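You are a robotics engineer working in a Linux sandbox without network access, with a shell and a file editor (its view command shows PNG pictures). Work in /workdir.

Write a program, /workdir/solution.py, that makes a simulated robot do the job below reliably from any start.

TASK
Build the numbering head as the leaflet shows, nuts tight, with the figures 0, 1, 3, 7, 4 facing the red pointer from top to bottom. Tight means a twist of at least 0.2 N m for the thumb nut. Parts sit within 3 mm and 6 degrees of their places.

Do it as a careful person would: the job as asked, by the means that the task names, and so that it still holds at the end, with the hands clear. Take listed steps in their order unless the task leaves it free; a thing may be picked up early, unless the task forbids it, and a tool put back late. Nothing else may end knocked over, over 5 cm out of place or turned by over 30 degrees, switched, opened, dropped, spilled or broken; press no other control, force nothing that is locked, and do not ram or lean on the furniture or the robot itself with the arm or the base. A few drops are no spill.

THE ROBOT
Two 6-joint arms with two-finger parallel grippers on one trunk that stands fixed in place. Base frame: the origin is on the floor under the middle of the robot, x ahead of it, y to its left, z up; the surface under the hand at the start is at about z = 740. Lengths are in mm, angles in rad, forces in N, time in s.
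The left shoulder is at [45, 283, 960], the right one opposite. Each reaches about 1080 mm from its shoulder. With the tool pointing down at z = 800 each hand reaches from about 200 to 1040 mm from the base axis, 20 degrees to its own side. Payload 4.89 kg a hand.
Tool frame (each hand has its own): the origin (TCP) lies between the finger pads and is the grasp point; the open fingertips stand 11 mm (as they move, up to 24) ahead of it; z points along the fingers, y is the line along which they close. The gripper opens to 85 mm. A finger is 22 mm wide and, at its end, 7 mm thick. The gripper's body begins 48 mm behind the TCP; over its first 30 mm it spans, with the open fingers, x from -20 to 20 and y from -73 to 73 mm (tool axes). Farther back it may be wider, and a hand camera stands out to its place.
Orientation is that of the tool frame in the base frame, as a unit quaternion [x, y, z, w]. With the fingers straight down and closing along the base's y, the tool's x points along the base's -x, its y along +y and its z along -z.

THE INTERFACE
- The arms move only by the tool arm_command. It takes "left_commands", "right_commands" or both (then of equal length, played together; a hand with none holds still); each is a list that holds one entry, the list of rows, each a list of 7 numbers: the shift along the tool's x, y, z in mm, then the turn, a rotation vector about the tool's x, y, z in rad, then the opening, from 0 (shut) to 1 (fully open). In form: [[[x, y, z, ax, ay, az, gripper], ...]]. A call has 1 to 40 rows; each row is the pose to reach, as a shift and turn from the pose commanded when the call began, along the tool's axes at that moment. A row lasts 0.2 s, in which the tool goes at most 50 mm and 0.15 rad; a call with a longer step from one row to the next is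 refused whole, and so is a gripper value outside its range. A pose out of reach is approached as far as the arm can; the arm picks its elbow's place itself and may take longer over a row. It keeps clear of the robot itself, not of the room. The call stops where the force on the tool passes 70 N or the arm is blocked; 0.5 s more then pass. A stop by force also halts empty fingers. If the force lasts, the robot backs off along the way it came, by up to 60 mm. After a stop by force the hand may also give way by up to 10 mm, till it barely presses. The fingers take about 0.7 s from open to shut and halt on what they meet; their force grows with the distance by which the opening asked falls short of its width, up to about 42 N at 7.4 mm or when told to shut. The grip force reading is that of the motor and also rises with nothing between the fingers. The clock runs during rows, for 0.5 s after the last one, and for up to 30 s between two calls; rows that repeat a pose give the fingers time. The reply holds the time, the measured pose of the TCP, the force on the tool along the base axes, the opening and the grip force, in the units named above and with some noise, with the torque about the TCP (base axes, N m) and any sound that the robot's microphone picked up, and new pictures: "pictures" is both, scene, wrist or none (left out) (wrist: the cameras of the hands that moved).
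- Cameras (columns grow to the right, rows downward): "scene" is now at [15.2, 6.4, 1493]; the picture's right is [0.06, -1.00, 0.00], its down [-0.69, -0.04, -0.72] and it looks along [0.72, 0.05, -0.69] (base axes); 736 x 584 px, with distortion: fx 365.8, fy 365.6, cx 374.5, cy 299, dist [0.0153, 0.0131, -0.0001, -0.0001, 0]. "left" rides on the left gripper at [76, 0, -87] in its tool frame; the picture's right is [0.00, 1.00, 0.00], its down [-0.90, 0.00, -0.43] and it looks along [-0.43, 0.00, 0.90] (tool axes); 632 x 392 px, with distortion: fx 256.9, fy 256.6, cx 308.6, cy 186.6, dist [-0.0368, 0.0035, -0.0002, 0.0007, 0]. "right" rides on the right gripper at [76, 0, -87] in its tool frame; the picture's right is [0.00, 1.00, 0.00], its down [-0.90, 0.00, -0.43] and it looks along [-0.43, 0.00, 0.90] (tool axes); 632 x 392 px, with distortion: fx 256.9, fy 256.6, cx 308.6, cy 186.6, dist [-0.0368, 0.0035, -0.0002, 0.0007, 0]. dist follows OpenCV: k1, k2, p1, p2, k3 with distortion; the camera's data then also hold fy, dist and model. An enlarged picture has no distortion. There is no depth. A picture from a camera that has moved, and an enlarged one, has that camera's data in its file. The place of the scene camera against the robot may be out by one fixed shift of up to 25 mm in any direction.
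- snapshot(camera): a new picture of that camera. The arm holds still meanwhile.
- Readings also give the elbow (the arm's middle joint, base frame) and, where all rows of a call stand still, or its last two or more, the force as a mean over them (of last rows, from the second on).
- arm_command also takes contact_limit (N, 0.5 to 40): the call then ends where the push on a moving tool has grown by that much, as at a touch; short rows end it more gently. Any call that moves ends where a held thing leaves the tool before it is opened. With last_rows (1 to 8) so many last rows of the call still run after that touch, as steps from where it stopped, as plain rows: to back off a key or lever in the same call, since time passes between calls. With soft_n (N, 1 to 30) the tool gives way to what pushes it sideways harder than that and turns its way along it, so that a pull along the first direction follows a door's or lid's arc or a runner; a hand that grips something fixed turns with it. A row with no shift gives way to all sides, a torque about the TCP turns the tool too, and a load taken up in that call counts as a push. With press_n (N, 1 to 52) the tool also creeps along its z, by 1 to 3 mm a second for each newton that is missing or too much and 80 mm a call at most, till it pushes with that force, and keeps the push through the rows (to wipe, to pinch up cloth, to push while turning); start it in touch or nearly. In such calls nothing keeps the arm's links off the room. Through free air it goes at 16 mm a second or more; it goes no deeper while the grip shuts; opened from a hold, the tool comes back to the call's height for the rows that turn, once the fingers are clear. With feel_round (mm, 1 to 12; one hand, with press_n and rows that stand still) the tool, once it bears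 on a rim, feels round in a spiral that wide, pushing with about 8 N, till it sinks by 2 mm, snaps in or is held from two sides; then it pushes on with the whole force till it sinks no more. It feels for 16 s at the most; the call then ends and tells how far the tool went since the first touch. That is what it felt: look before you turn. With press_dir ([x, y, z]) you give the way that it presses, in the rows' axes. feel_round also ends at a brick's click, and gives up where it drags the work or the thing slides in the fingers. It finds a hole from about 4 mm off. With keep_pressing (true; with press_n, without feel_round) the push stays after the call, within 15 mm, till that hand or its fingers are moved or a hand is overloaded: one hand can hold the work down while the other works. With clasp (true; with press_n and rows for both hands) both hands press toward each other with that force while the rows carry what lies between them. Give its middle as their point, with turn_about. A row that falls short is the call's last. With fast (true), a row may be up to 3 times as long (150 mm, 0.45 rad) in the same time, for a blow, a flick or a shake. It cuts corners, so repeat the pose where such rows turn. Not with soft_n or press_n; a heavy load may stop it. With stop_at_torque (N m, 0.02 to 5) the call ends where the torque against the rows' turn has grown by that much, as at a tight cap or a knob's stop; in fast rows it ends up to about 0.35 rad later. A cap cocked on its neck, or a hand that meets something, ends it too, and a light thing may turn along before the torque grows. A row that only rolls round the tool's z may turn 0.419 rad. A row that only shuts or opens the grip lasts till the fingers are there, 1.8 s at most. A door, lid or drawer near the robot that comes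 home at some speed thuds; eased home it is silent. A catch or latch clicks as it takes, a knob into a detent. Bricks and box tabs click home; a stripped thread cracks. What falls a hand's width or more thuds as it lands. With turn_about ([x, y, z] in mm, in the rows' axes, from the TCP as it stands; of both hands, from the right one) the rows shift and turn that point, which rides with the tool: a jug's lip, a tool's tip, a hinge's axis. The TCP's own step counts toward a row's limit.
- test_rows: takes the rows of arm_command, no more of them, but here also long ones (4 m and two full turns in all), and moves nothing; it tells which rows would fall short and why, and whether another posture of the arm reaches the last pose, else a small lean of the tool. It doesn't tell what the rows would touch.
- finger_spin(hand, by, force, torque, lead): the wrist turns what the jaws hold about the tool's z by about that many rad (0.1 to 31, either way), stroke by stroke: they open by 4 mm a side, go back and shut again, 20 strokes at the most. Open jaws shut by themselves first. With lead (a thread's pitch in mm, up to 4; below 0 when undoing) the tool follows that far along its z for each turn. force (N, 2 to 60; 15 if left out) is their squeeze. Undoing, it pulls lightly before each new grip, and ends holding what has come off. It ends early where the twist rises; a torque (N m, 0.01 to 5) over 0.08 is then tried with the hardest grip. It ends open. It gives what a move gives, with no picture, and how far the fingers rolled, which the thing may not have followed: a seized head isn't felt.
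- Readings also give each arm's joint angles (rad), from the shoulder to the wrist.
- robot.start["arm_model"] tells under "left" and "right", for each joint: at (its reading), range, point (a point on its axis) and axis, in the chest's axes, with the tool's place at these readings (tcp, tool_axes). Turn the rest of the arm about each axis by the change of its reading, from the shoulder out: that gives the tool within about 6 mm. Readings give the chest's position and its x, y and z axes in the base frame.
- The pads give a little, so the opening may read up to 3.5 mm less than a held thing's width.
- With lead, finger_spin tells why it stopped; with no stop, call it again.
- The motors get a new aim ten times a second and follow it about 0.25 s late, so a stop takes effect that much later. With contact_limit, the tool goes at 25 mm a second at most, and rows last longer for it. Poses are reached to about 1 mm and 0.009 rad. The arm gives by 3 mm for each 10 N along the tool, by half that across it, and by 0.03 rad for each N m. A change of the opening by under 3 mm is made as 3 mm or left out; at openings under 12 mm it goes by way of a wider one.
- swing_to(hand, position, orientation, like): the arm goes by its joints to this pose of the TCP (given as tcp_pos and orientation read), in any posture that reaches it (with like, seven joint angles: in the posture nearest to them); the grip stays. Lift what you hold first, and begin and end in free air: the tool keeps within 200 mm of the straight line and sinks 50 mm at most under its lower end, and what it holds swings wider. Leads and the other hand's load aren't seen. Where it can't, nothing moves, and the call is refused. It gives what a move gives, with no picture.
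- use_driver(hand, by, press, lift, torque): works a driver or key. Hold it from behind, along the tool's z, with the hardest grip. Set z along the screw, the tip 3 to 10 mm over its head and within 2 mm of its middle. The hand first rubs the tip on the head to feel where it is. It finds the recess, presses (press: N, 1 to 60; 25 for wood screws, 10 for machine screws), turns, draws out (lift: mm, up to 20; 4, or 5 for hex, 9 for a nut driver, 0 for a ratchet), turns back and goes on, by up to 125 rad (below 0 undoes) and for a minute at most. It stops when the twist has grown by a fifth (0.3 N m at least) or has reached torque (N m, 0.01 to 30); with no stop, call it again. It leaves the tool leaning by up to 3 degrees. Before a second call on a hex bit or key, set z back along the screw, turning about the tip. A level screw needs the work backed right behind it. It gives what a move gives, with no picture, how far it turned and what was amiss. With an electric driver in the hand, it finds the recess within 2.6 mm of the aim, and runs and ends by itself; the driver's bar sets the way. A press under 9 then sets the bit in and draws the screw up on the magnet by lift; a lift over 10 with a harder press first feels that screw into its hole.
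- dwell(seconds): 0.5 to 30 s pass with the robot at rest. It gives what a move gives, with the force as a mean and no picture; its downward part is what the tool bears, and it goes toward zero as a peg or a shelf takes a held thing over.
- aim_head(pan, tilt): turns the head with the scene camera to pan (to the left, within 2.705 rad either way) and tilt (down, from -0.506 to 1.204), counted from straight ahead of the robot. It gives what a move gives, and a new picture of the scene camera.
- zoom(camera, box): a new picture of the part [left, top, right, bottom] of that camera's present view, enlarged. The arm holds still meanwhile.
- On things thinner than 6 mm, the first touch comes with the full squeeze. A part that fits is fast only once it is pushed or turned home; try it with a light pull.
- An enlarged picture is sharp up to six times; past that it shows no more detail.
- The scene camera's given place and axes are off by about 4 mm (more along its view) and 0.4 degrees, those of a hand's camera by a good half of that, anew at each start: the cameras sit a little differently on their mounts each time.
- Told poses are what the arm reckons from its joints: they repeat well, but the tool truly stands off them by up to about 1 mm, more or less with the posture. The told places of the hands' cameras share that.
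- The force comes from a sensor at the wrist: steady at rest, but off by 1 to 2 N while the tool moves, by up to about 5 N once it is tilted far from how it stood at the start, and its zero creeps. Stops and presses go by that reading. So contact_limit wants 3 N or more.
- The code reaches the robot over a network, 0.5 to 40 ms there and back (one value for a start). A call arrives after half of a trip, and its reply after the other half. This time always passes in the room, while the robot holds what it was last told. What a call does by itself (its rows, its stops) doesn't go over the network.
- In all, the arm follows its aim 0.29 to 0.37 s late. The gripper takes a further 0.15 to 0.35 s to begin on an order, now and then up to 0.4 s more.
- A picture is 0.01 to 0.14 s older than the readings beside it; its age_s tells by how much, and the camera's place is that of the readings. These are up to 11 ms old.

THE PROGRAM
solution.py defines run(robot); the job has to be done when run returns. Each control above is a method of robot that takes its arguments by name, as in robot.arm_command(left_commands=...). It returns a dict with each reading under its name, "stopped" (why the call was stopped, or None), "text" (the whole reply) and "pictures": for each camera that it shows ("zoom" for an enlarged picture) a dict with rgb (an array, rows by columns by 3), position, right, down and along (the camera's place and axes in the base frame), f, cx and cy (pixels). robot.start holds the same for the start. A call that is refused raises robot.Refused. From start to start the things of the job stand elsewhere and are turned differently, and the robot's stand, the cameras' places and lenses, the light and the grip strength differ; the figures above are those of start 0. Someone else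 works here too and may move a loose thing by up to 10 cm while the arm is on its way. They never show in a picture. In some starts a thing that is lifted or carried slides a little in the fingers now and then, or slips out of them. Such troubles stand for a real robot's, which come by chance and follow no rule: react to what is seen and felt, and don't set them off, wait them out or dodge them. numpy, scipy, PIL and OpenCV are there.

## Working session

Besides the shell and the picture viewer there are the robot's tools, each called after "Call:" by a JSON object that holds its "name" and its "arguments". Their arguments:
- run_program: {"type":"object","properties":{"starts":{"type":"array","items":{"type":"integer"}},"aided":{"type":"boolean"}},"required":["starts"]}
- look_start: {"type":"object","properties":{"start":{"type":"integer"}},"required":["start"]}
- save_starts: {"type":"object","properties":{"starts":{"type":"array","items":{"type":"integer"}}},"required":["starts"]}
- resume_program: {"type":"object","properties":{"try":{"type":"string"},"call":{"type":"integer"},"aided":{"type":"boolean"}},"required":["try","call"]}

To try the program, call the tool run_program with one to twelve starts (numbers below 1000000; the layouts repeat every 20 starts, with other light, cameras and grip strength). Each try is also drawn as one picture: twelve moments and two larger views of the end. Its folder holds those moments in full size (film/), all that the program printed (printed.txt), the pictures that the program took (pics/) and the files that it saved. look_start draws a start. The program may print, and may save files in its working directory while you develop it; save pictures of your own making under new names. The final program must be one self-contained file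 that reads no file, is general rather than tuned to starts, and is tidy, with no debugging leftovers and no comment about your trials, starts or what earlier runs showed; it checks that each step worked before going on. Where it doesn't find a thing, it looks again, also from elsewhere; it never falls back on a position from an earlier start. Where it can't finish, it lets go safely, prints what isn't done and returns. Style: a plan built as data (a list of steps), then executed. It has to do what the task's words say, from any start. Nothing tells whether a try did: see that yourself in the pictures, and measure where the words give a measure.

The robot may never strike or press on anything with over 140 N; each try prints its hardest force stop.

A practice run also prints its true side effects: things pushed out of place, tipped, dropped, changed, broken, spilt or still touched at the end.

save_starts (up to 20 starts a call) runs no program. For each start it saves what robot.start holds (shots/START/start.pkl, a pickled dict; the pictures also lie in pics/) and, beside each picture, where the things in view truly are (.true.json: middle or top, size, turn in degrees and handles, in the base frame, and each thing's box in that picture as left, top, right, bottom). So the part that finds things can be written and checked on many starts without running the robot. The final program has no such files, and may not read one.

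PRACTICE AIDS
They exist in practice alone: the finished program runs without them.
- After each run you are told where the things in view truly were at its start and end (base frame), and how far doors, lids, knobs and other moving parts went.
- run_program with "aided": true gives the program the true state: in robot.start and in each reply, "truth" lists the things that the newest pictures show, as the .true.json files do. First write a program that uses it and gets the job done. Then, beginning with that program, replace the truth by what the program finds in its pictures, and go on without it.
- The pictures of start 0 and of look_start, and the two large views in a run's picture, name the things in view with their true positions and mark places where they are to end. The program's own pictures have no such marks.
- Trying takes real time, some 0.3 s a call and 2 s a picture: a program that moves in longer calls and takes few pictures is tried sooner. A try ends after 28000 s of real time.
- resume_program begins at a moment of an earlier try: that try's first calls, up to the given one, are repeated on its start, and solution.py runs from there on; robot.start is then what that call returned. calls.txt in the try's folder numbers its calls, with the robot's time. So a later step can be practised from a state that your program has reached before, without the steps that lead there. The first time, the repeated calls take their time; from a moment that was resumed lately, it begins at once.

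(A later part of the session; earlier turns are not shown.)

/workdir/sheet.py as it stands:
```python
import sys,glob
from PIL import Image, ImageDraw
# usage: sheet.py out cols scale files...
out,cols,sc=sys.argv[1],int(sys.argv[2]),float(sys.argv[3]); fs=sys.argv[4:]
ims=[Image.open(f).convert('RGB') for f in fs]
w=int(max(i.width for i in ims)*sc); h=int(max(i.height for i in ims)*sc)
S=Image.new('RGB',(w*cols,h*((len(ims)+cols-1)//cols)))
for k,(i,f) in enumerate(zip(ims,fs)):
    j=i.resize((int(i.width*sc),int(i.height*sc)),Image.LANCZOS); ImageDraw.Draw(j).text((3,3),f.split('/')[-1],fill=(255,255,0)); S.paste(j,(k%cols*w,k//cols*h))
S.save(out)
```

View /tmp/a.jpg

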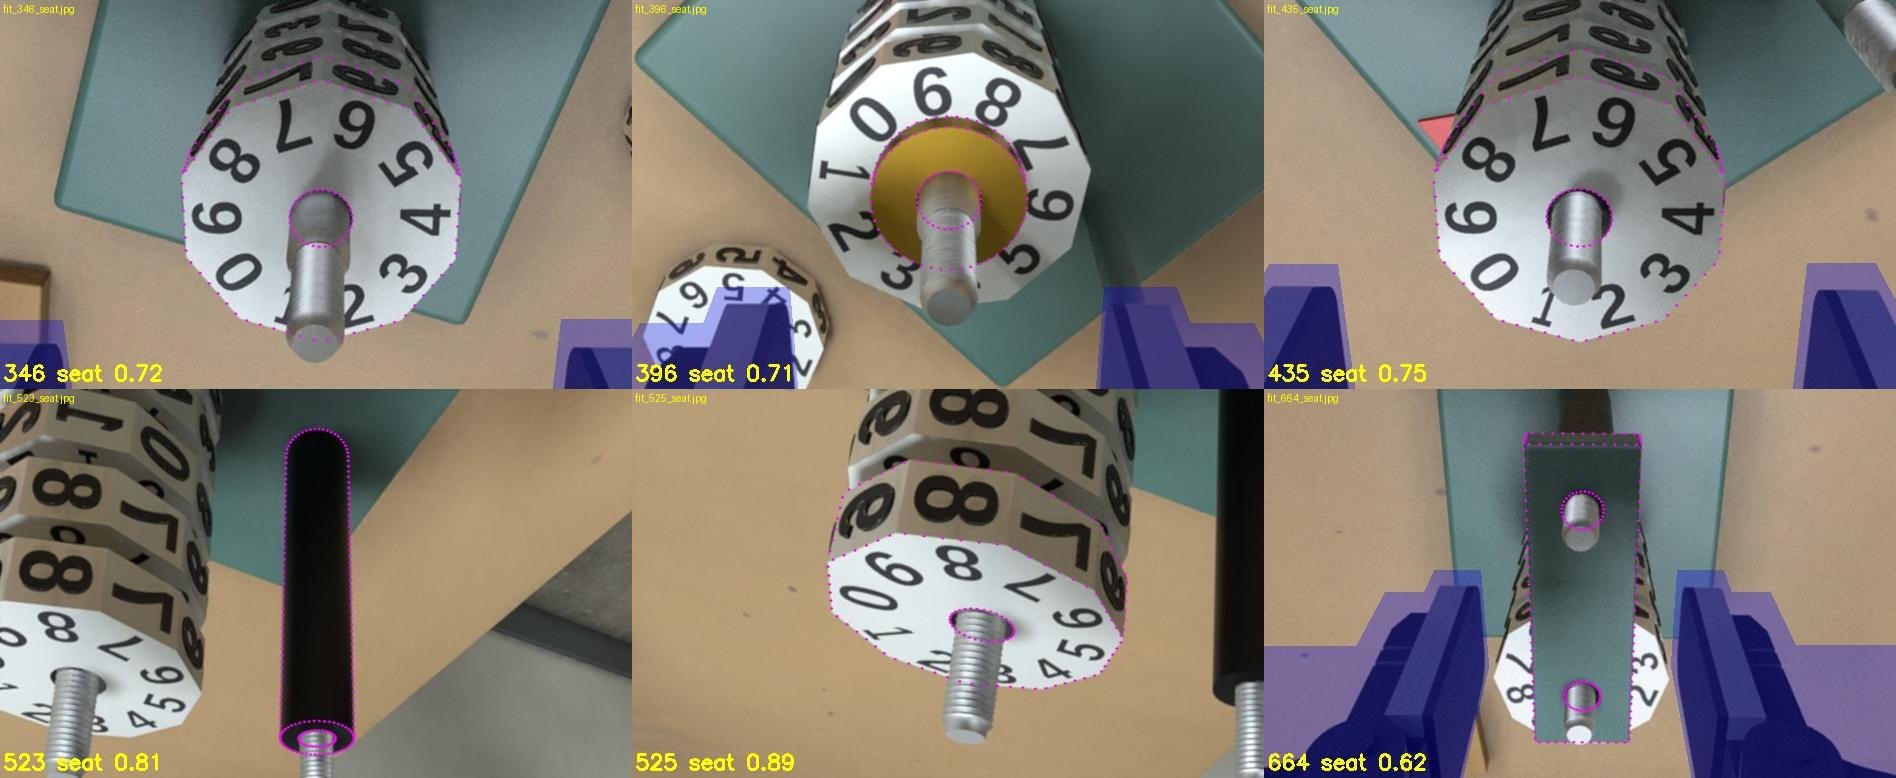

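```bash
cd /workdir && awk '$1>=183 && $1<=248' runs/034_start16/log.txt | cut -c1-230 | grep -v "grasp"; grep -n "" runs/034_start16/calls.txt | sed -n 196,216p | cut -c1-200
```

```text
184 t382 DROP spacer ring 9 11 [828.15 -12.33 919.17   1.92   0.  ]
185 t384 TROUBLE let go on purpose
192 t392 base base[844.65 -28.77 749.42] y126.5 a[-0.1 -0.2] 0.84
192 t392 survey base[844.65 -28.77 749.42] y126.5 a[-0.1 -0.2] leaflet[1012.81    0.    872.16] y0.0 a[-50.8   0. ] board[ 812.98 -273.85  744.  ] y3.4 a[0. 0.] disc[845.8  290.74 746.5 ] y8.3 a[0. 0.] disc[838.84 159.63 746.5 ] y
196 t392 base base[844.67 -28.78 749.41] y126.5 a[-0.1 -0.2] 0.84
196 t392 survey base[844.67 -28.78 749.41] y126.5 a[-0.1 -0.2] leaflet[1012.81    0.    872.16] y0.0 a[-50.8   0. ] board[ 812.98 -273.85  744.  ] y3.4 a[0. 0.] disc[838.81 159.63 746.5 ] y-3.2 a[0. 0.] disc[845.68 290.74 746.5 ] 
200 t410 plain nut[910.12 -46.47 765.22] y-0.0 a[-0.1 -0. ] 0.18 any nut[914.83 -39.77 771.7 ] y-134.8 a[-46.  -34.1] 0.53
200 t410 part nut[914.83 -39.77 771.7 ] y-134.8 a[-46.  -34.1] 0.49
202 t418 plain nut[830.34 -42.29 799.83] y1.5 a[ 0.1 -0.3] 0.49 any ring[830.77 -37.61 797.47] y-154.5 a[-2.7  0.1] 0.79
202 t418 part ring[830.77 -37.61 797.47] y-154.5 a[0. 0.] 0.75
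207 t443 part ring[830.19 -36.61 796.82] y-154.5 a[0. 0.] 0.89
209 t448 part ring[830.04 -36.81 796.84] y-154.5 a[0. 0.] 0.83
211 t452 grip [-0.1   0.76  0.69] 24.40 [2.5, -1.1, -0.5]
213 t456 stopped arm_command stopped in row 8 (left hand): the held thing left the tool; the comman
213 t456 TROUBLE the spacer ring slipped out of the fingers
220 t465 base base[845.83 -36.21 749.04] y126.4 a[ 0.  -0.1] 0.20
220 t465 base base[845.67   5.45 749.56] y126.0 a[-0.1 -0.2] 0.84
220 t465 survey base[845.67   5.45 749.56] y126.0 a[-0.1 -0.2] leaflet[1012.81    0.    872.16] y0.0 a[-50.8   0. ] board[ 812.98 -273.85  744.  ] y3.4 a[0. 0.] disc[845.79 290.71 746.5 ] y8.5 a[0. 0.] disc[838.82 159.74 746.5 ] y
223 t482 part ring[845.44 -27.37 761.05] y3.4 a[0. 0.] 0.89
223 t482 drag right [842.37 -32.14 789.95   0.52   0.45] [-22.5  -38.97   0.  ]
228 t501 drawn [-22.17 -38.16  -4.45] [-0.4, -1.8, 1.5]
232 t507 plain ring[820.23 -63.68 742.32] y3.4 a[0.2 0. ] 0.26 any ring[820.42 -65.4  751.97] y-148.1 a[-40.6 -29.1] 0.83
232 t507 part ring[820.42 -65.4  751.97] y-148.1 a[-40.6 -29.1] 0.79
235 t518 part ring[820.31 -65.23 752.61] y-148.0 a[-40.2 -29.1] 0.87
237 t522 grip [-0.46 -0.31 -0.81] 25.60 [0.2, -2.3, -0.6]
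240 t529 base base[845.19   4.8  749.22] y126.2 a[-0.2  0.1] 0.90
241 t529 held ring[-8.24  0.1  20.51] y2.6 a[40.3 -0.3] 0.78 ring[-8.69  0.   20.96] y2.5 a[38.2 -0.3]
243 t532 over [-0.06 -0.32 81.43]
244 t536 lowered 799.73 [ 0.04 -0.22  5.73] [-2.0, -0.4, -1.9]
247 t539 base base[845.32   4.75 748.9 ] y126.3 a[-0.2  0.1] 0.90
248 t539 seat ring[836.91  15.88 797.17] y126.3 a[-0.3  0.3] 0.72 ring[836.62  16.25 796.5 ] y126.3 a[0. 0.]
248 t539 STEP put on the disc with figure 3
196:196 398.4 s zoom
197:197 403.4 s arm_command
198:198 409.1 s arm_command
199:199 410.0 s arm_command
200:200 410.1 s zoom
201:201 417.8 s arm_command
202:202 417.9 s zoom
203:203 429.7 s arm_command
204:204 435.4 s arm_command
205:205 441.2 s arm_command
206:206 442.7 s arm_command
207:207 442.7 s zoom
208:208 448.5 s arm_command
209:209 448.6 s zoom
210:210 450.7 s arm_command
211:211 452.4 s arm_command
212:212 453.8 s arm_command
213:213 456.0 s arm_command
214:214 457.9 s arm_command
215:215 463.7 s arm_command
216:216 464.6 s arm_command
```

```bash
cd /workdir && awk '$1>=486 && $1<=530' runs/034_start18/log.txt | cut -c1-330; awk '$1>=297 && $1<=316' runs/034_start18/log.txt | cut -c1-530
```

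```text
486 t1085 seat ring[ 768.89 -160.59  832.27] y-175.9 a[-0.2 -0.5] 0.74 ring[ 769.52 -160.42  832.5 ] y-175.9 a[0. 0.]
486 t1085 STEP put on the disc with figure 0
486 t1085 grasp right [ 726.22 -201.23  785.52   -2.44   -0.47] 64.80 True
490 t1098 plain disc[ 743.7  -189.02  764.29] y23.3 a[-0. -0.] 0.34 any disc[ 729.94 -188.84  782.32] y178.3 a[-56.   -1.4] 0.46
490 t1098 part disc[ 729.94 -188.84  782.32] y178.3 a[-56.   -1.4] 0.42
490 t1098 grasp right [ 721.51 -189.05  793.92    0.02    0.63] 64.80 False
493 t1118 plain disc[ 728.72 -185.89  782.51] y172.8 a[-56.4  -0.8] 0.32 any disc[ 732.64 -193.61  780.81] y-153.9 a[-4.  57.2] 0.33
493 t1118 read 0.0830537 0.01471132 0.06883651
493 t1118 part disc[ 728.72 -185.89  782.51] y172.8 a[-56.4  -0.8] 0.32
493 t1118 TROUBLE the figure disc isn't where it was
498 t1126 base base[ 782.29 -159.49  749.03] y-175.7 a[ 0.1 -0. ] 0.74
498 t1126 survey base[ 782.29 -159.49  749.03] y-175.7 a[ 0.1 -0. ] leaflet[1066.81  -46.    872.16] y0.0 a[-50.8   0. ] board[ 822.46 -298.32  744.  ] y-1.3 a[0. 0.] disc[1067.54  301.57  746.5 ] y14.4 a[0. 0.] nut[ 708.17 -468.12  747.  ] y0.0 a[0. 0.] nut[ 910.07 -466.22  747.  ] y0.7 a[0. 0.] sleeve[ 932.61 -196.49  795.  ] 
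498 t1126 grasp left [1066.13  301.66  765.81   -0.06    0.47] 64.80 False
502 t1139 read 0.8184724 0.31730574 0.3954805
502 t1139 part disc[1068.01  298.87  746.36] y161.2 a[0. 0.] 0.95
502 t1139 grasp left [1063.64  298.93  765.53   -0.01    0.63] 64.80 True
504 t1141 read 0.8017441 0.32190153 0.3663502
504 t1141 part disc[1068.07  298.4   746.61] y161.2 a[0. 0.] 0.96
504 t1141 grasp left [1063.66  298.46  765.53   -0.01    0.63] 64.80 True
506 t1145 grip [ 0.24  0.54 -0.33] 46.90 [-0.6, 1.1, 0.5]
508 t1147 DROP figure disc 4 27 [1063.8   299.1   914.13   -0.01    0.63]
509 t1150 TROUBLE let go on purpose
515 t1158 base base[ 782.08 -159.44  749.05] y-175.7 a[ 0.1 -0. ] 0.74
515 t1158 survey base[ 782.08 -159.44  749.05] y-175.7 a[ 0.1 -0. ] leaflet[1066.81  -46.    872.16] y0.0 a[-50.8   0. ] board[ 822.46 -298.32  744.  ] y-1.3 a[0. 0.] disc[1064.57  298.38  746.5 ] y13.6 a[0. 0.] nut[ 708.32 -468.11  747.  ] y0.0 a[0. 0.] nut[ 910.22 -466.22  747.  ] y0.7 a[0. 0.] sleeve[ 932.63 -196.42  795.  ] 
519 t1168 plain disc[1180.78  140.87  745.64] y18.9 a[-0.4 -0. ] 0.17 any disc[1176.42  128.25  763.38] y-101.2 a[ 9.5 56.2] 0.83
519 t1168 part disc[1176.42  128.25  763.38] y-101.2 a[ 9.5 56.2] 0.79
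519 t1168 TROUBLE no way to get at the figure disc
525 t1179 base base[ 782.2  -159.45  749.04] y-175.7 a[ 0.1 -0. ] 0.74
525 t1179 survey base[ 782.2  -159.45  749.04] y-175.7 a[ 0.1 -0. ] leaflet[1066.81  -46.    872.16] y0.0 a[-50.8   0. ] board[ 822.46 -298.32  744.  ] y-1.3 a[0. 0.] disc[1064.35  298.35  746.5 ] y13.7 a[0. 0.] nut[ 708.22 -468.1   747.  ] y-0.0 a[0. 0.] nut[ 910.12 -466.27  747.  ] y0.7 a[0. 0.] sleeve[ 932.5  -196.37  795.  ]
529 t1191 plain disc[1188.47 -249.51  746.68] y-8.1 a[ 0.  -0.3] 0.17 any disc[1152.1  -238.7   763.17] y105.6 a[-4.7 57.1] 0.77
529 t1191 part disc[1152.1  -238.7   763.17] y105.6 a[-4.7 57.1] 0.73
529 t1191 TROUBLE no way to get at the figure disc
297 t582 TROUBLE let go on purpose
302 t588 base base[ 782.06 -159.43  749.15] y-175.7 a[ 0. -0.] 0.76
302 t588 survey base[ 782.06 -159.43  749.15] y-175.7 a[ 0. -0.] leaflet[1066.81  -46.    872.16] y0.0 a[-50.8   0. ] board[ 822.46 -298.25  744.  ] y-1.3 a[0. 0.] disc[1067.66  301.55  746.5 ] y14.5 a[0. 0.] disc[ 828.04 -119.51  764.75] y21.5 a[0. 0.] ring[ 942.47 -301.49  758.5 ] y-1.3 a[0. 0.] nut[ 708.33 -468.09  747.  ] y-0.0 a[0. 0.] nut[ 910.17 -466.17  747.  ] y0.7 a[0. 0.] sleeve[ 932.61 -196.51  795.  ] y-0.3 a[0. 0.] cheek[ 925.71 -127.12  744.  ] y14.1 a[0. 0.]
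302 t588 grasp right [ 828.39 -118.14  784.06   -1.82    0.47] 64.80 True
306 t599 read 0.8109319 0.34651384 0.42081308
306 t599 part disc[ 828.6  -119.43  764.27] y163.3 a[0. 0.] 0.96
306 t599 grasp right [ 827.23 -120.47  783.74    0.65   -0.31] 64.80 True
310 t616 read 0.7890703 0.31203583 0.4803102
310 t616 part disc[ 828.09 -119.4   764.47] y163.3 a[0. 0.] 0.86
310 t616 grasp right [ 826.81 -120.38  783.74    0.65   -0.31] 64.80 True
312 t620 grip [ 0.09 -0.12  0.86] 46.90 [-1.7, -2.3, 4.9]
313 t622 TROUBLE no free way for the right hand
313 t622 rest [785.79  10.4  766.73   1.44  -0.31]
```

```bash
cd /workdir && awk '$1>=202 && $1<=213' runs/034_start16/log.txt | cut -c1-230; awk '$1==515 || $1==525' runs/034_start18/log.txt; cat dev/p3_shapes.py
```

```text
202 t418 plain nut[830.34 -42.29 799.83] y1.5 a[ 0.1 -0.3] 0.49 any ring[830.77 -37.61 797.47] y-154.5 a[-2.7  0.1] 0.79
202 t418 part ring[830.77 -37.61 797.47] y-154.5 a[0. 0.] 0.75
202 t418 grasp left [833.73 -29.26 820.21   1.23  -0.79] 44 True
207 t443 part ring[830.19 -36.61 796.82] y-154.5 a[0. 0.] 0.89
207 t443 grasp left [833.16 -28.26 820.21   1.23  -0.79] 44 True
209 t448 part ring[830.04 -36.81 796.84] y-154.5 a[0. 0.] 0.83
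209 t448 grasp left [833.   -28.46 820.21   1.23  -0.79] 44 True
211 t452 grip [-0.1   0.76  0.69] 24.40 [2.5, -1.1, -0.5]
213 t456 stopped arm_command stopped in row 8 (left hand): the held thing left the tool; the comman
213 t456 TROUBLE the spacer ring slipped out of the fingers
515 t1158 base base[ 782.08 -159.44  749.05] y-175.7 a[ 0.1 -0. ] 0.74
515 t1158 survey base[ 782.08 -159.44  749.05] y-175.7 a[ 0.1 -0. ] leaflet[1066.81  -46.    872.16] y0.0 a[-50.8   0. ] board[ 822.46 -298.32  744.  ] y-1.3 a[0. 0.] disc[1064.57  298.38  746.5 ] y13.6 a[0. 0.] nut[ 708.32 -468.11  747.  ] y0.0 a[0. 0.] nut[ 910.22 -466.22  747.  ] y0.7 a[0. 0.] sleeve[ 932.63 -196.42  795.  ] y-0.3 a[0. 0.] cheek[ 925.81 -127.    744.01] y14.1 a[0. 0.] disc[1166.03  140.83  746.5 ] y24.6 a[0. 0.] disc[1173.68 -231.59  746.5 ] y12.9 a[0. 0.] nut[ 777.26 -145.96  839.36] y0.0 a[0. 0.] nut[ 750.97 -180.04  834.16] y-0.3 a[0. 0.]
525 t1179 base base[ 782.2  -159.45  749.04] y-175.7 a[ 0.1 -0. ] 0.74
525 t1179 survey base[ 782.2  -159.45  749.04] y-175.7 a[ 0.1 -0. ] leaflet[1066.81  -46.    872.16] y0.0 a[-50.8   0. ] board[ 822.46 -298.32  744.  ] y-1.3 a[0. 0.] disc[1064.35  298.35  746.5 ] y13.7 a[0. 0.] nut[ 708.22 -468.1   747.  ] y-0.0 a[0. 0.] nut[ 910.12 -466.27  747.  ] y0.7 a[0. 0.] sleeve[ 932.5  -196.37  795.  ] y-0.3 a[0. 0.] cheek[ 925.67 -126.97  744.01] y14.1 a[0. 0.] disc[1173.68 -231.59  746.5 ] y12.9 a[0. 0.] nut[ 777.26 -145.96  839.36] y0.0 a[0. 0.] nut[ 750.97 -180.04  834.16] y-0.3 a[0. 0.] disc[1176.42  128.25  763.38] y-101.2 a[ 9.5 56.2]
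# ---------------------------------------------------------------- the parts

def circle(radius, count=48):
    angles = np.arange(count) * 2 * np.pi / count
    return radius * np.column_stack([np.cos(angles), np.sin(angles)])


def polygon(corners, spacing):
    """The outline through the corners, with points put in between."""
    corners = np.asarray(corners, float)
    return np.vstack([np.linspace(a, b, int(np.ceil(norm(b - a) / spacing)), endpoint=False)
                      for a, b in zip(corners, np.roll(corners, -1, axis=0))])


def rectangle(length, width, spacing):
    return polygon(np.array([[1, 1], [-1, 1], [-1, -1], [1, -1]]) * [length / 2, width / 2], spacing)


def at_height(outline, z):
    return np.column_stack([outline, np.full(len(outline), float(z))])


def sides(outline, z):
    """Middle points and directions of the pieces of a closed outline."""
    start = at_height(outline, z)
    end = np.roll(start, -1, axis=0)
    return (start + end) / 2, unit(end - start)


def uprights(xy, low, high):
    """Points and directions along a line parallel to z."""
    heights = np.arange(low + 1, high - 0.5, 2.0)
    return np.array([[*xy, z] for z in heights]).reshape(-1, 3), np.tile(UP, (len(heights), 1))


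def prism_edges(outline, low, high, eye):
    """The rims and the outermost upright edges of a prism, as far as they are seen from eye."""
    found = []
    for sign, z in ((1, high), (-1, low)):
        points, along = sides(outline, z)
        facing = np.sum((eye - points) * np.cross(along, UP), axis=1) > 0
        seen = facing | (sign * (eye[2] - z) > 0)
        found.append((points[seen], along[seen]))
    return found + [uprights(corner, low, high) for corner in outline[facing != np.roll(facing, 1)]]


def joined(edges):
    return tuple(np.vstack(column) for column in zip(*edges))


@dataclass(eq=False)
class Shape:
    """A prism about z, centred on its origin; its lowest part may be a narrower foot.

    slide tells how far it can sink between the pads and still be held.
    """
    name: str
    outline: np.ndarray
    height: float
    width: float
    colour: str
    holes: tuple = ()
    faces: int = 0
    foot: float = 0.0
    slide: float = 0.0
    one_way_up: bool = False

    def edges(self, eye):
        """Points and directions of the edges that can be seen from eye."""
        top, under = self.height / 2, self.foot - self.height / 2
        found = prism_edges(self.outline, under, top, eye)
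        if abs(eye[2]) - top > 0.25 * norm(eye):
            found += [sides(circle(radius, 32) + [x, 0], np.sign(eye[2]) * top) for x, radius in self.holes]
        if self.foot:
            points, along = joined(prism_edges(circle(FOOT_RADIUS, 32), -top, under, eye))
            passing = points + (eye - points) * (under - points[:, 2:]) / (eye[2] - points[:, 2:])
            in_sight = (points[:, 2] < under) & ((eye[2] < under) | (norm(passing[:, :2], axis=1) > self.width / 2))
            stands_out = (points @ eye > -top * eye[2]) | (-eye[2] < 0.6 * norm(eye))
            found.append((points[in_sight & stands_out], along[in_sight & stands_out]))
        return joined(found)

    def corners(self):
        return np.vstack([at_height(self.outline, sign * self.height / 2) for sign in (1, -1)])

    def gap_to(self, points):
        """The distance from the box round it to the nearest of the points."""
        return norm(np.maximum(abs(points) - [*self.outline.max(axis=0), self.height / 2], 0), axis=1).min()

    @cached_property
    def skin(self):
        """Points all over its top and sides, for keeping clear of it."""
        spacing = max(4.0, self.width / 30)
        x, y = np.meshgrid(*(np.arange(-limit, limit, spacing) for limit in self.outline.max(axis=0)))
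        inside = [cv2.pointPolygonTest(np.float32(self.outline), xy, False) > 0 for xy in zip(x.flat, y.flat)]
        levels = np.linspace(self.height / 2, -self.height / 2, int(self.height / 6) + 1)
        return np.vstack([at_height(np.column_stack([x.flat, y.flat])[inside], self.height / 2)]
                         + [at_height(self.outline[::2], z) for z in levels])


class BaseShape(Shape):
    """The plate with its pointer and posts; x runs towards the pointer."""

    def edges(self, eye):
        top = self.height / 2
        points, along = sides(self.outline, top)
        outward = np.cross(along, UP)
        facing = np.sum((eye - points) * outward, axis=1) > 0
        core = points - FILLET * outward - UP * np.where(facing, self.height - FILLET, FILLET)[:, None]
        graze = unit(np.cross(along, eye - core))
        graze *= np.sign(np.sum(graze * (core - [0, 0, 0]), axis=1))[:, None]
        found = [(core + FILLET * graze, along), sides(polygon(POINTER, 2.0), top + 1)]
        tip = top + POST_HEIGHT
        for x, radius in POSTS.values():
            side = unit(np.cross(UP, eye - [x, 0, 0]))[:2]
            for sign in (1, -1):
                found.append(uprights([x, 0] + sign * radius * side, top + 20, tip - THREAD_LENGTH))
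                found.append(uprights([x, 0] + sign * THREAD_RADIUS * side, tip - THREAD_LENGTH, tip - 1))
            found.append(sides(circle(TIP_RADIUS, 24) + [x, 0], tip))
        return joined(found)


class StackedShape(BaseShape):
    """The base with the cheek on top of the stack."""

    def edges(self, eye):
        rim = sides(CHEEK.outline[::2] + [MIDWAY, 0], self.height / 2 + SLEEVE.height + CHEEK.height - 0.5)
        return joined([super().edges(eye), rim])


FILLET, FOOT_RADIUS = 3.5, 8.0
POINTER = [(41.0, 0.0), (60.0, -9.0), (60.0, 9.0)]
POSTS = {"front": (14.0, 5.0), "rear": (-40.0, 3.95)}
MIDWAY = -13.0
POST_HEIGHT, THREAD_LENGTH, THREAD_RADIUS, TIP_RADIUS = 111.0, 20.0, 4.0, 3.0

BASE = BaseShape("base", rectangle(130, 110, 4.0), 18, 110, "green")
STACKED_BASE = StackedShape("base", BASE.outline, BASE.height, BASE.width, BASE.colour)
RING = Shape("spacer ring", circle(13), 5, 26, "brass", ((0, 5.3),))
NUT = Shape("thumb nut", circle(13), 14, 26, "brass", ((0, 4.3),), foot=4, one_way_up=True)
SLEEVE = Shape("distance sleeve", circle(9), 90, 18, "black", ((0, 4.5),), slide=30)
CHEEK = Shape("top cheek", rectangle(86, 26, 2.5), 8, 26, "green", ((-27, 4.85), (27, 4.85)), faces=2)
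DISC = Shape("figure disc", polygon(circle(24.2, 20)[1::2], 2.5), 13, 46.8, "white", ((0, 5.3),), faces=10,
             one_way_up=True)
POST = Shape("post", circle(5, 16), POST_HEIGHT, 10, "steel")
BOARD = Shape("spacer board", rectangle(300, 60, 2.5), 8, 60, "wood")
RAIL = Shape("rail", rectangle(290, 14, 2.0), 8, 14, "wood")
STAND = Shape("peg stand", circle(35), 10, 70, "wood")
PEG = Shape("peg", circle(4, 16), 20, 8, "wood")
LEAFLET = Shape("leaflet", rectangle(298, 421, 6.0), 2, 421, "white")
COUNTS = {RING: 5, DISC: 5, SLEEVE: 1, CHEEK: 1, NUT: 2}

TABLE_Z = 740.0
PLATE_Z = TABLE_Z + BASE.height
TIP_Z = PLATE_Z + POST_HEIGHT
RAIL_Z = TABLE_Z + BOARD.height + RAIL.height
LEAFLET_LEAN = 0.48


@dataclass(eq=False)
class Thing:
    shape: Shape
    centre: np.ndarray
    axes: np.ndarray = field(default_factory=lambda: np.eye(3))

    @property
    def yaw(self):
        return bearing(self.axes[:, 0])

    @property
    def lean(self):
        return np.arccos(np.clip(self.axes[2, 2], -1, 1))

    @property
    def is_flat(self):
        return np.sin(self.lean) < 0.07

    @property
    def bottom(self):
        return self.corners()[:, 2].min()

    @property
    def top(self):
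        return self.corners()[:, 2].max()

    def place(self, points):
        return np.asarray(points, float) @ self.axes.T + self.centre

    def local(self, points):
        return (points - self.centre) @ self.axes

    def corners(self):
        return self.place(self.shape.corners())

    def distance(self, other):
        return norm((self.centre - other.centre)[:2])


def standing(shape, spot, floor=TABLE_Z, yaw=0.0):
    return Thing(shape, np.array([spot[0], spot[1], floor + shape.height / 2]), turn(yaw * UP))


def lying(shape, spot, floor, axes):
    thing = Thing(shape, np.array([spot[0], spot[1], 0.0]), axes)
    return Thing(shape, thing.centre + (floor - thing.bottom) * UP, axes)


@lru_cache
def ways_to_lie(shape):
    """Orientations, a few mm of outline apart, in which a fallen part may have come to rest."""
    step = min(0.35, 7 / norm(shape.corners(), axis=1).max())
    found = []
    for lean in np.linspace(0, np.pi, 2 * int(np.pi / 2 / step) + 1):
        if shape.one_way_up or lean < 1.6:
            count = int(2 * np.pi * (1 if shape.faces == 2 else np.sin(lean)) / step) + 1
            yaws = np.arange(count) * 2 * np.pi / count if count > 1 or not shape.faces else (0, 0.21, 0.42)
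            found += [turn(yaw * UP) @ turn([0, lean, 0]) for yaw in yaws]
    if shape is CHEEK:
        found = [axes for axes in found if axes[2, 2] > 0.7]
        found += [turn(yaw * UP) @ turn([roll, 0, 0]) for roll in (0.4, 0.8) for yaw in np.arange(0, 2 * np.pi, step)]
    return found


def overturned(thing):
    return Thing(thing.shape, thing.centre, thing.axes * [1, -1, -1])


def levelled(thing):
    """The thing quite flat if it nearly is, and counted as upright if either side may be up."""
    if not thing.is_flat:
        return thing
    flat = Thing(thing.shape, thing.centre, turn(thing.yaw * UP))
    return overturned(flat) if thing.shape.one_way_up and thing.lean > 1 else flat
```

```bash
cd /workdir && python3 sheet.py /tmp/a.jpg 3 1.0 runs/034_start18/fit_490_part.jpg runs/034_start18/fit_519_part.jpg runs/034_start18/fit_529_part.jpg runs/034_start16/fit_202_part.jpg runs/034_start16/fit_209_part.jpg runs/034_start16/fit_223_part.jpg; cat dev/p5_survey.py
```

```text
# ---------------------------------------------------------------- finding things on the table

CELL = 2.0
BURNT = 248.0
GRID = np.stack(np.meshgrid(np.arange(450, 1300, CELL), np.arange(-900, 900, CELL), [0.0], indexing="ij"), -1)[:, :, 0]


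def tint(rgb):
    """Redness, yellowness and lightness."""
    logs = np.log(rgb + 8)
    return np.stack([logs[..., 0] - logs[..., 1], logs[..., 1] - logs[..., 2], logs.mean(axis=-1)], axis=-1)


def colours(views, table):
    """For each of one camera's views, which pixels have which of the things' colours, judged against the table's."""
    points = GRID + TABLE_Z * UP
    samples = [sample(view.smooth, view.project(points))[table & view.shows(points)] for view in views]
    wood = np.vstack(samples)
    wood = wood[wood[:, 0] > 1.2 * wood[:, 2]]
    if not len(wood):
        raise Trouble("the table isn't seen")
    hue = np.median(tint(wood[wood[:, 0] <= max(BURNT, wood[:, 0].min())]), axis=0)[:2]
    for view, seen in zip(views, samples):
        red, yellow, light = np.moveaxis(tint(view.smooth) - [*hue, np.median(tint(seen)[:, 2])], 2, 0)
        burnt = view.smooth > BURNT
        yield {"wood": ((abs(red) < 0.07) | burnt[..., 0]) & (abs(yellow) < 0.1) & (light > -0.7),
               "white": (red < -0.08) & (red > -0.32) & (yellow < -0.13) & (light > -0.7) | burnt[..., 2],
               "green": (red < -0.3) & (light < 0.2) & ~burnt[..., 0],
               "brass": (yellow > 0.33) & (light > -1.3),
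               "black": light < -1.1}


class TableMap:
    """The colours that some cameras' views show, laid out as if seen from straight above."""

    def __init__(self, cameras, table=None):
        ahead = (abs(GRID[..., 0] - 820) < 140) & (abs(GRID[..., 1]) < 520)
        self.views = [view for views in cameras for view in views]
        self.colours = [classes for views in cameras for classes in colours(views, ahead if table is None else table)]
        self.table = table
        if table is None:
            wood = largest_patch(self.layer("wood", TABLE_Z), 12)
            middle, size, angle = cv2.minAreaRect(cv2.findNonZero(wood))
            corners = cv2.boxPoints((middle, (size[0] - 20 / CELL, size[1] - 20 / CELL), angle))
            self.table = cv2.fillConvexPoly(np.zeros_like(wood), corners.astype(np.int32), 1) > 0

    def layer(self, colour, z):
        """Where the colour is seen, if it lies at that height."""
        points, found = GRID + z * UP, np.zeros(GRID.shape[:2], bool)
        for view, classes in zip(self.views, self.colours):
            seen = sample(classes[colour].astype(np.uint8), view.project(points), cv2.INTER_NEAREST) > 0
            found |= seen & view.shows(points)
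        return found.astype(np.uint8)

    def hide(self, points):
        for view in self.views:
            view.hide(points)

    def shows(self, thing):
        return any(view.shows(thing.corners()).mean() > 0.8 for view in self.views)

    def best_view(self, thing):
        return max(self.views, key=lambda view: view.shows(thing.corners()).mean()
                   - 0.1 * norm(view.project(thing.centre) / view.size - 0.5))

    def leaflet(self):
        """The leaflet, found by its white foot; it leans back from there."""
        found = self.matches("white", TABLE_Z, rectangle(40, LEAFLET.width + 6, 50), np.arange(-8, 9) * 0.025, 0.25)
        if not found:
            raise Trouble("the leaflet isn't seen")
        spot, yaw = found[0]
        axes = turn(yaw * UP) @ turn([0, LEAFLET_LEAN - np.pi / 2, 0])
        foot = spot + TABLE_Z * UP - 22 * heading(yaw)
        return Thing(LEAFLET, foot + LEAFLET.outline[:, 0].max() * axes[:, 0], axes)

    def base(self):
        """Where the plate of the base lies, roughly."""
        share = cv2.blur(self.layer("green", PLATE_Z - 5).astype(np.float32), (65, 65)) * self.table
        if share.max() < 0.4:
            raise Trouble("the base isn't seen")
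        return GRID.reshape(-1, 3)[share.argmax()]

    def matches(self, colour, z, outline, yaws=(0.0,), least=0.35):
        """Places and yaws at which the colour fills an outline but not the band round it."""
        layer, half = self.layer(colour, z).astype(np.float32), int(norm(outline, axis=1).max() / CELL) + 10
        scores = []
        for yaw in yaws:
            corners = np.round((at_height(outline, 0) @ turn(yaw * UP).T)[:, 1::-1] / CELL + half)
            inside = cv2.fillConvexPoly(np.zeros((2 * half + 1,) * 2, np.float32), corners.astype(np.int32), 1)
            band = cv2.dilate(inside, np.ones((15, 15))) - inside
            scores.append(cv2.filter2D(layer, -1, inside / inside.sum() - band / band.sum()))
        best, score = np.argmax(scores, axis=0), np.max(scores, axis=0) * self.table
        return [(GRID[at], yaws[best[at]]) for at in peaks(score, least, 1.7 * outline.max())]

    def sleeves(self):
        """Places where something black stands upright."""
        points = GRID + (TABLE_Z + 15) * UP
        shares = []
        for view, classes in zip(self.views, self.colours):
            black = cv2.blur(classes["black"].astype(np.float32), (5, 5))
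            column = np.mean([sample(black, view.project(points + z * UP)) for z in range(-5, 86, 10)], axis=0)
            beside = np.maximum(*(np.roll(column, cells, axis=1) for cells in (-12, 12)))
            shares.append((column - 0.6 * beside) * self.table * view.shows(points))
        return [GRID[at] for at in peaks(np.max(shares, axis=0), 0.6, 150)]

    def patches(self, colour):
        """The few places where most of the colour is seen."""
        share = cv2.blur(self.layer(colour, TABLE_Z + 8).astype(np.float32), (11, 11)) * self.table
        return [GRID[at] for at in peaks(share, 0.2, 55)[:4]]

    def parts(self, base):
        """All loose parts that are seen, each with the place it was seen from."""
        groups = [[standing(DISC, spot, yaw=yaw) for yaw in (0, 0.21, 0.42)]
                  for spot, _ in self.matches("white", TABLE_Z + DISC.height, circle(22))]
        groups += [[standing(RING, spot, RAIL_Z), standing(NUT, spot)]
                   for spot, _ in self.matches("brass", TABLE_Z + NUT.height, RING.outline)]
        groups += [[standing(SLEEVE, spot, TABLE_Z + STAND.height)] for spot in self.sleeves()]
        found = [self.fit(group) for group in groups]
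        self.hide(base.corners())
        found += [self.fit([standing(CHEEK, spot, yaw=yaw + more) for more in (-0.1, 0, 0.1)])
                  for spot, yaw in self.matches("green", TABLE_Z + CHEEK.height, CHEEK.outline, HALF_TURN)]
        return [(thing, eye) for thing, eye, quality in found if quality > 0.38]

    def fit(self, guesses):
        view = self.best_view(guesses[0])
        thing, quality = measure(view, guesses, 12, LYING_FLAT)
        return thing, view.eye, quality


HALF_TURN = np.arange(18) * np.pi / 18
LYING_FLAT = (5, 5, 0.1, 0.001, 0.001, 0.1)


def largest_patch(mask, narrowest):
    """The largest connected patch of the mask, without its thin offshoots."""
    mask = cv2.morphologyEx(mask, cv2.MORPH_OPEN, np.ones((int(narrowest / CELL) | 1,) * 2))
    count, labels, stats, _ = cv2.connectedComponentsWithStats(mask)
    if count < 2:
        raise Trouble("the table isn't seen")
    return (labels == 1 + stats[1:, cv2.CC_STAT_AREA].argmax()).astype(np.uint8)


def peaks(score, least, apart):
    """The grid cells where the score is highest, no two of them close together."""
    score, found = cv2.GaussianBlur(score.astype(np.float32), (0, 0), 1.0), []
    while score.max() > least and len(found) < 12:
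        found.append(np.unravel_index(score.argmax(), score.shape))
        cv2.circle(score, (int(found[-1][1]), int(found[-1][0])), int(apart / CELL), 0, cv2.FILLED)
    return found
```

View /tmp/a.jpg

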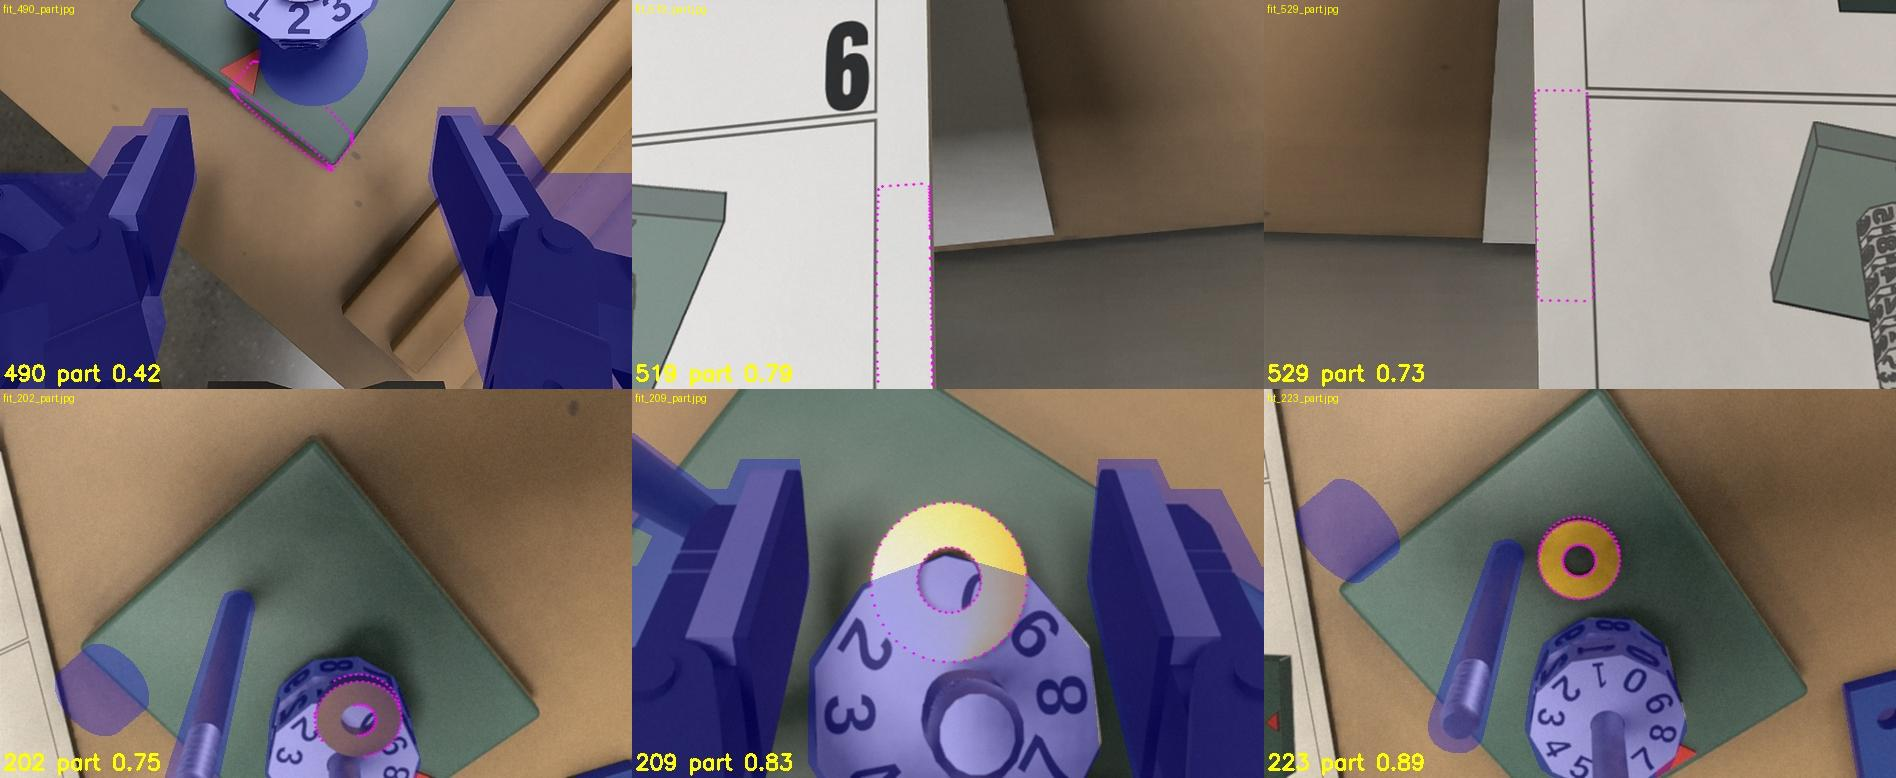

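```bash
cd /workdir && grep -E "survey|part ring|TROUBLE" runs/034_start2/log.txt | awk '$1>=416 && $1<=482' | cut -c1-700; python3 sheet.py /tmp/a.jpg 3 1.0 runs/034_start2/fit_421_part.jpg $(ls runs/034_start2/fit_1[1-4]*_part.jpg | head -5); cat dev/t_drag.py | head -60; cat dev/offline.py
```

```text
421 t970 part ring[ 844.72 -113.54  760.67] y-0.0 a[0. 0.] 0.89
421 t970 TROUBLE no way to get at the spacer ring
426 t979 survey base[823.36 -77.54 749.1 ] y-119.1 a[0.  0.1] leaflet[996.79 -63.17 872.16] y-1.4 a[-50.8   1.3] board[ 806.89 -338.02  744.  ] y5.5 a[0. 0.] disc[662.65 -16.33 746.5 ] y2.0 a[0. 0.] disc[921.31 232.73 746.5 ] y29.9 a[0. 0.] nut[ 785.08 -506.28  747.  ] y0.0 a[0. 0.] nut[ 786.15 -214.93  747.  ] y-0.3 a[0. 0.] sleeve[ 866.41 -220.01  795.  ] y-0.1 a[0. 0.] cheek[ 658.74 -125.52  744.  ] y118.9 a[0. 0.] disc[1105.35  122.71  746.5 ] y0.1 a[0. 0.] ring[ 844.72 -113.54  760.67] y-0.0 a[0. 0.]
430 t979 survey base[823.39 -77.55 749.08] y-119.1 a[0.  0.1] leaflet[996.79 -63.17 872.16] y-1.4 a[-50.8   1.3] board[ 806.89 -338.02  744.  ] y5.5 a[0. 0.] disc[662.64 -16.36 746.5 ] y2.0 a[0. 0.] disc[921.39 233.01 746.5 ] y-0.9 a[0. 0.] nut[ 784.98 -506.32  747.  ] y0.0 a[0. 0.] nut[ 786.16 -214.95  747.  ] y-0.3 a[0. 0.] sleeve[ 866.42 -220.03  795.  ] y-0.1 a[0. 0.] cheek[ 658.72 -125.55  744.  ] y119.0 a[0. 0.] disc[1105.35  122.71  746.5 ] y0.1 a[0. 0.] ring[ 844.72 -113.54  760.67] y-0.0 a[0. 0.]
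434 t1001 part ring[887.   -51.16 760.9 ] y-0.0 a[0. 0.] 0.15
436 t1011 part ring[ 817.39 -105.42  822.03] y-55.1 a[ 20.4 -39.2] 0.37
438 t1023 part ring[ 845.17 -113.75  760.45] y0.1 a[0. 0.] 0.90
464 t1067 survey base[823.39 -77.55 749.08] y-119.1 a[0.  0.1] leaflet[996.79 -63.17 872.16] y-1.4 a[-50.8   1.3] board[ 806.89 -338.02  744.  ] y5.5 a[0. 0.] disc[662.8  -16.36 746.5 ] y2.9 a[0. 0.] disc[921.33 230.92 746.5 ] y27.8 a[0. 0.] disc[1099.09 -253.36  746.5 ] y13.2 a[0. 0.] disc[1104.94  121.65  746.5 ] y2.9 a[0. 0.] ring[ 844.13 -114.12  760.77] y5.5 a[0. 0.] nut[ 781.03 -504.47  747.  ] y-0.2 a[0. 0.] nut[ 783.31 -213.66  747.  ] y-0.0 a[0. 0.] nut[ 783.33 -213.62  747.  ] y-0.0 a[0. 0.] sleeve[ 863.46 -219.22  795.  ] y-1.0 a[0. 0.] cheek[ 658.73 -125.52  744.  ] y118.1 a[0. 0.]
475 t1094 part ring[892.1  -41.91 771.4 ] y63.7 a[29.6 49.1] 0.27
477 t1103 part ring[ 811.91 -109.33  820.57] y-0.2 a[25.9 -1.3] 0.38
479 t1112 part ring[ 844.67 -113.8   760.49] y0.3 a[0. 0.] 0.90
481 t1115 part ring[ 844.91 -113.72  760.24] y0.4 a[0. 0.] 0.91
481 t1115 TROUBLE no way to get at the spacer ring
from offline import *
import time
cases=[(0,RING,1131.93,-269.82,0),(1,NUT,1111.48,-268.67,0),(5,NUT,1075.39,-303.29,0),(10,RING,1043.33,-112.98,0),(10,NUT,1123.93,-296.48,0),(12,NUT,1125.53,-144.23,0),(13,NUT,1128.63,-131.76,0),(14,RING,998.67,-191.2,0),(17,CHEEK,780.72,-467.87,7.45),(18,CHEEK,870.81,-166.02,-87.8),(19,RING,978.46,-219.15,0),(19,CHEEK,990.66,-512.72,-84)]
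for n,sh,x,y,yaw in cases:
    b=layout(n); seats=[s.arguments[0] for s in make_plan() if s.action is Job.mount]
    k=[i for i,s in enumerate(seats) if s.shape is sh][-1]; seat=seats[k]; b.filled=seats[:k]
    b.loose=[t for t in b.loose if t.shape is not sh and b.to_mount(t.shape)]
    p=standing(sh,[x,y],yaw=np.radians(yaw)); b.loose.append(p); out=[]
    for _ in range(3):
        if plan_part0(b,p,seat): out.append('OK'); break
        t=time.time()
        try: a,pose,shift=choose_drag(b,p)
        except Trouble as e: out.append('NO DRAG'); break
        out.append('%s %s %s %.1fs'%(a.side,pose.round(2),shift.round(),time.time()-t)); p.centre=p.centre+shift
    print(n,sh.name,out)
"""Plans every step on all layouts from the truth; prints grasps that are indirect or missing."""
import sys; sys.path.insert(0,'/workdir/dev')
from dbg import *
KIND={'spacer ring':RING,'figure disc':DISC,'thumb nut':NUT,'distance sleeve':SLEEVE,'top cheek':CHEEK}
def truth(n):
    seen={}
    for m in [k for k in (n,n+20,n+40,n+1000) if glob.glob('/workdir/shots/%d'%k)]:
        for f in glob.glob('/workdir/shots/%d/pics/*.true.json'%m):
            for t in json.load(open(f))['things']: seen[(t['name'],round(t['centre'][0]/10),round(t['centre'][1]/10))]=t
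    return list(seen.values())
def layout(n):
    b=Bench(FakeRobot(n)); T=truth(n)
    for t in T:
        c=np.array(t['centre']); yaw=np.radians(t['yaw']-90)
        if t['name'] in KIND:
            sh=KIND[t['name']]
            if any(norm(o.centre-c)<12 for o in b.loose): continue
            b.loose.append(standing(sh,c,{RING:RAIL_Z,SLEEVE:750}.get(sh,740),yaw))
        elif 'base' in t['name']: b.base=standing(BASE,c,yaw=yaw)
    b.find_holders(b.loose)
    c=load('/workdir/shots/%d/pics/000_scene.png'%n)
    D=[t for t in json.load(open('/workdir/shots/%d/pics/000_scene.true.json'%n))['things']]
    from scipy.optimize import least_squares
    e=least_squares(lambda e:np.concatenate([proj(c,np.array(t['centre'])-e)-[(t['box'][0]+t['box'][2])/2,(t['box'][1]+t['box'][3])/2] for t in D if 'box' in t and t['name'] in('figure disc','thumb nut','spacer ring')]+[e*0.03]),np.zeros(3),loss='soft_l1').x
    c['rgb']=cv2.undistort(c['rgb'],np.array([[c['f'],0,c['cx']],[0,c['f'],c['cy']],[0,0,1]]),np.array(c['dist']))
    m=TableMap([[View(c,c['position']+e)]]); b.table=m.table
    try: b.leaflet=m.leaflet()
    except Trouble: print('no leaflet'); b.leaflet=Thing(LEAFLET,np.array([1500,0,872.]))
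    for a in b.arms: a.bound=np.max(a.sign*GRID[b.table][:,1])-WALL_GAP
    return b
def plan_part0(b,part,seat):
    round_base=b.obstacles(b.base.centre,leave_out=part)
    def price_after(arm,pose):
        held=in_tool(part,pose); q=resting_tilt(held)[1]
        if q or (part.shape is DISC and part.lean>1): return DETOUR*(1+2*q)
        return min(DETOUR,choose_threading(b,arm,held,seat,pose[3],round_base)[0])
    return choose_grasp(b,part,price_after)
def plan_part(*a):
    g=plan_part0(*a)
    if g is None: raise Trouble('none')
    return g
if __name__=='__main__':
  for n in map(int,sys.argv[1:]):
    b=layout(n); out=[]
    for step in make_plan():
        if step.action is not Job.mount: continue
        s=step.arguments[0]
        P=[t for t in b.loose if t.shape is s.shape]
        if not P: out.append('?'); b.filled.append(s); continue
        part=min(P,key=lambda t:(t.distance(b.base)>90,t.centre[0]))
        try: g=plan_part(b,part,s); out.append('%s%.0f%s'%(g.arm.side[0].upper(),np.degrees(g.pose[4]),'' if g.direct else '*'))
        except Trouble as t: out.append('NONE(%s)'%s.shape.name)
        b.loose.remove(part); b.filled.append(s)
    print(n,[round(a.bound) for a in b.arms],b.leaflet.centre[:2].round(),' '.join(out),flush=True)
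```

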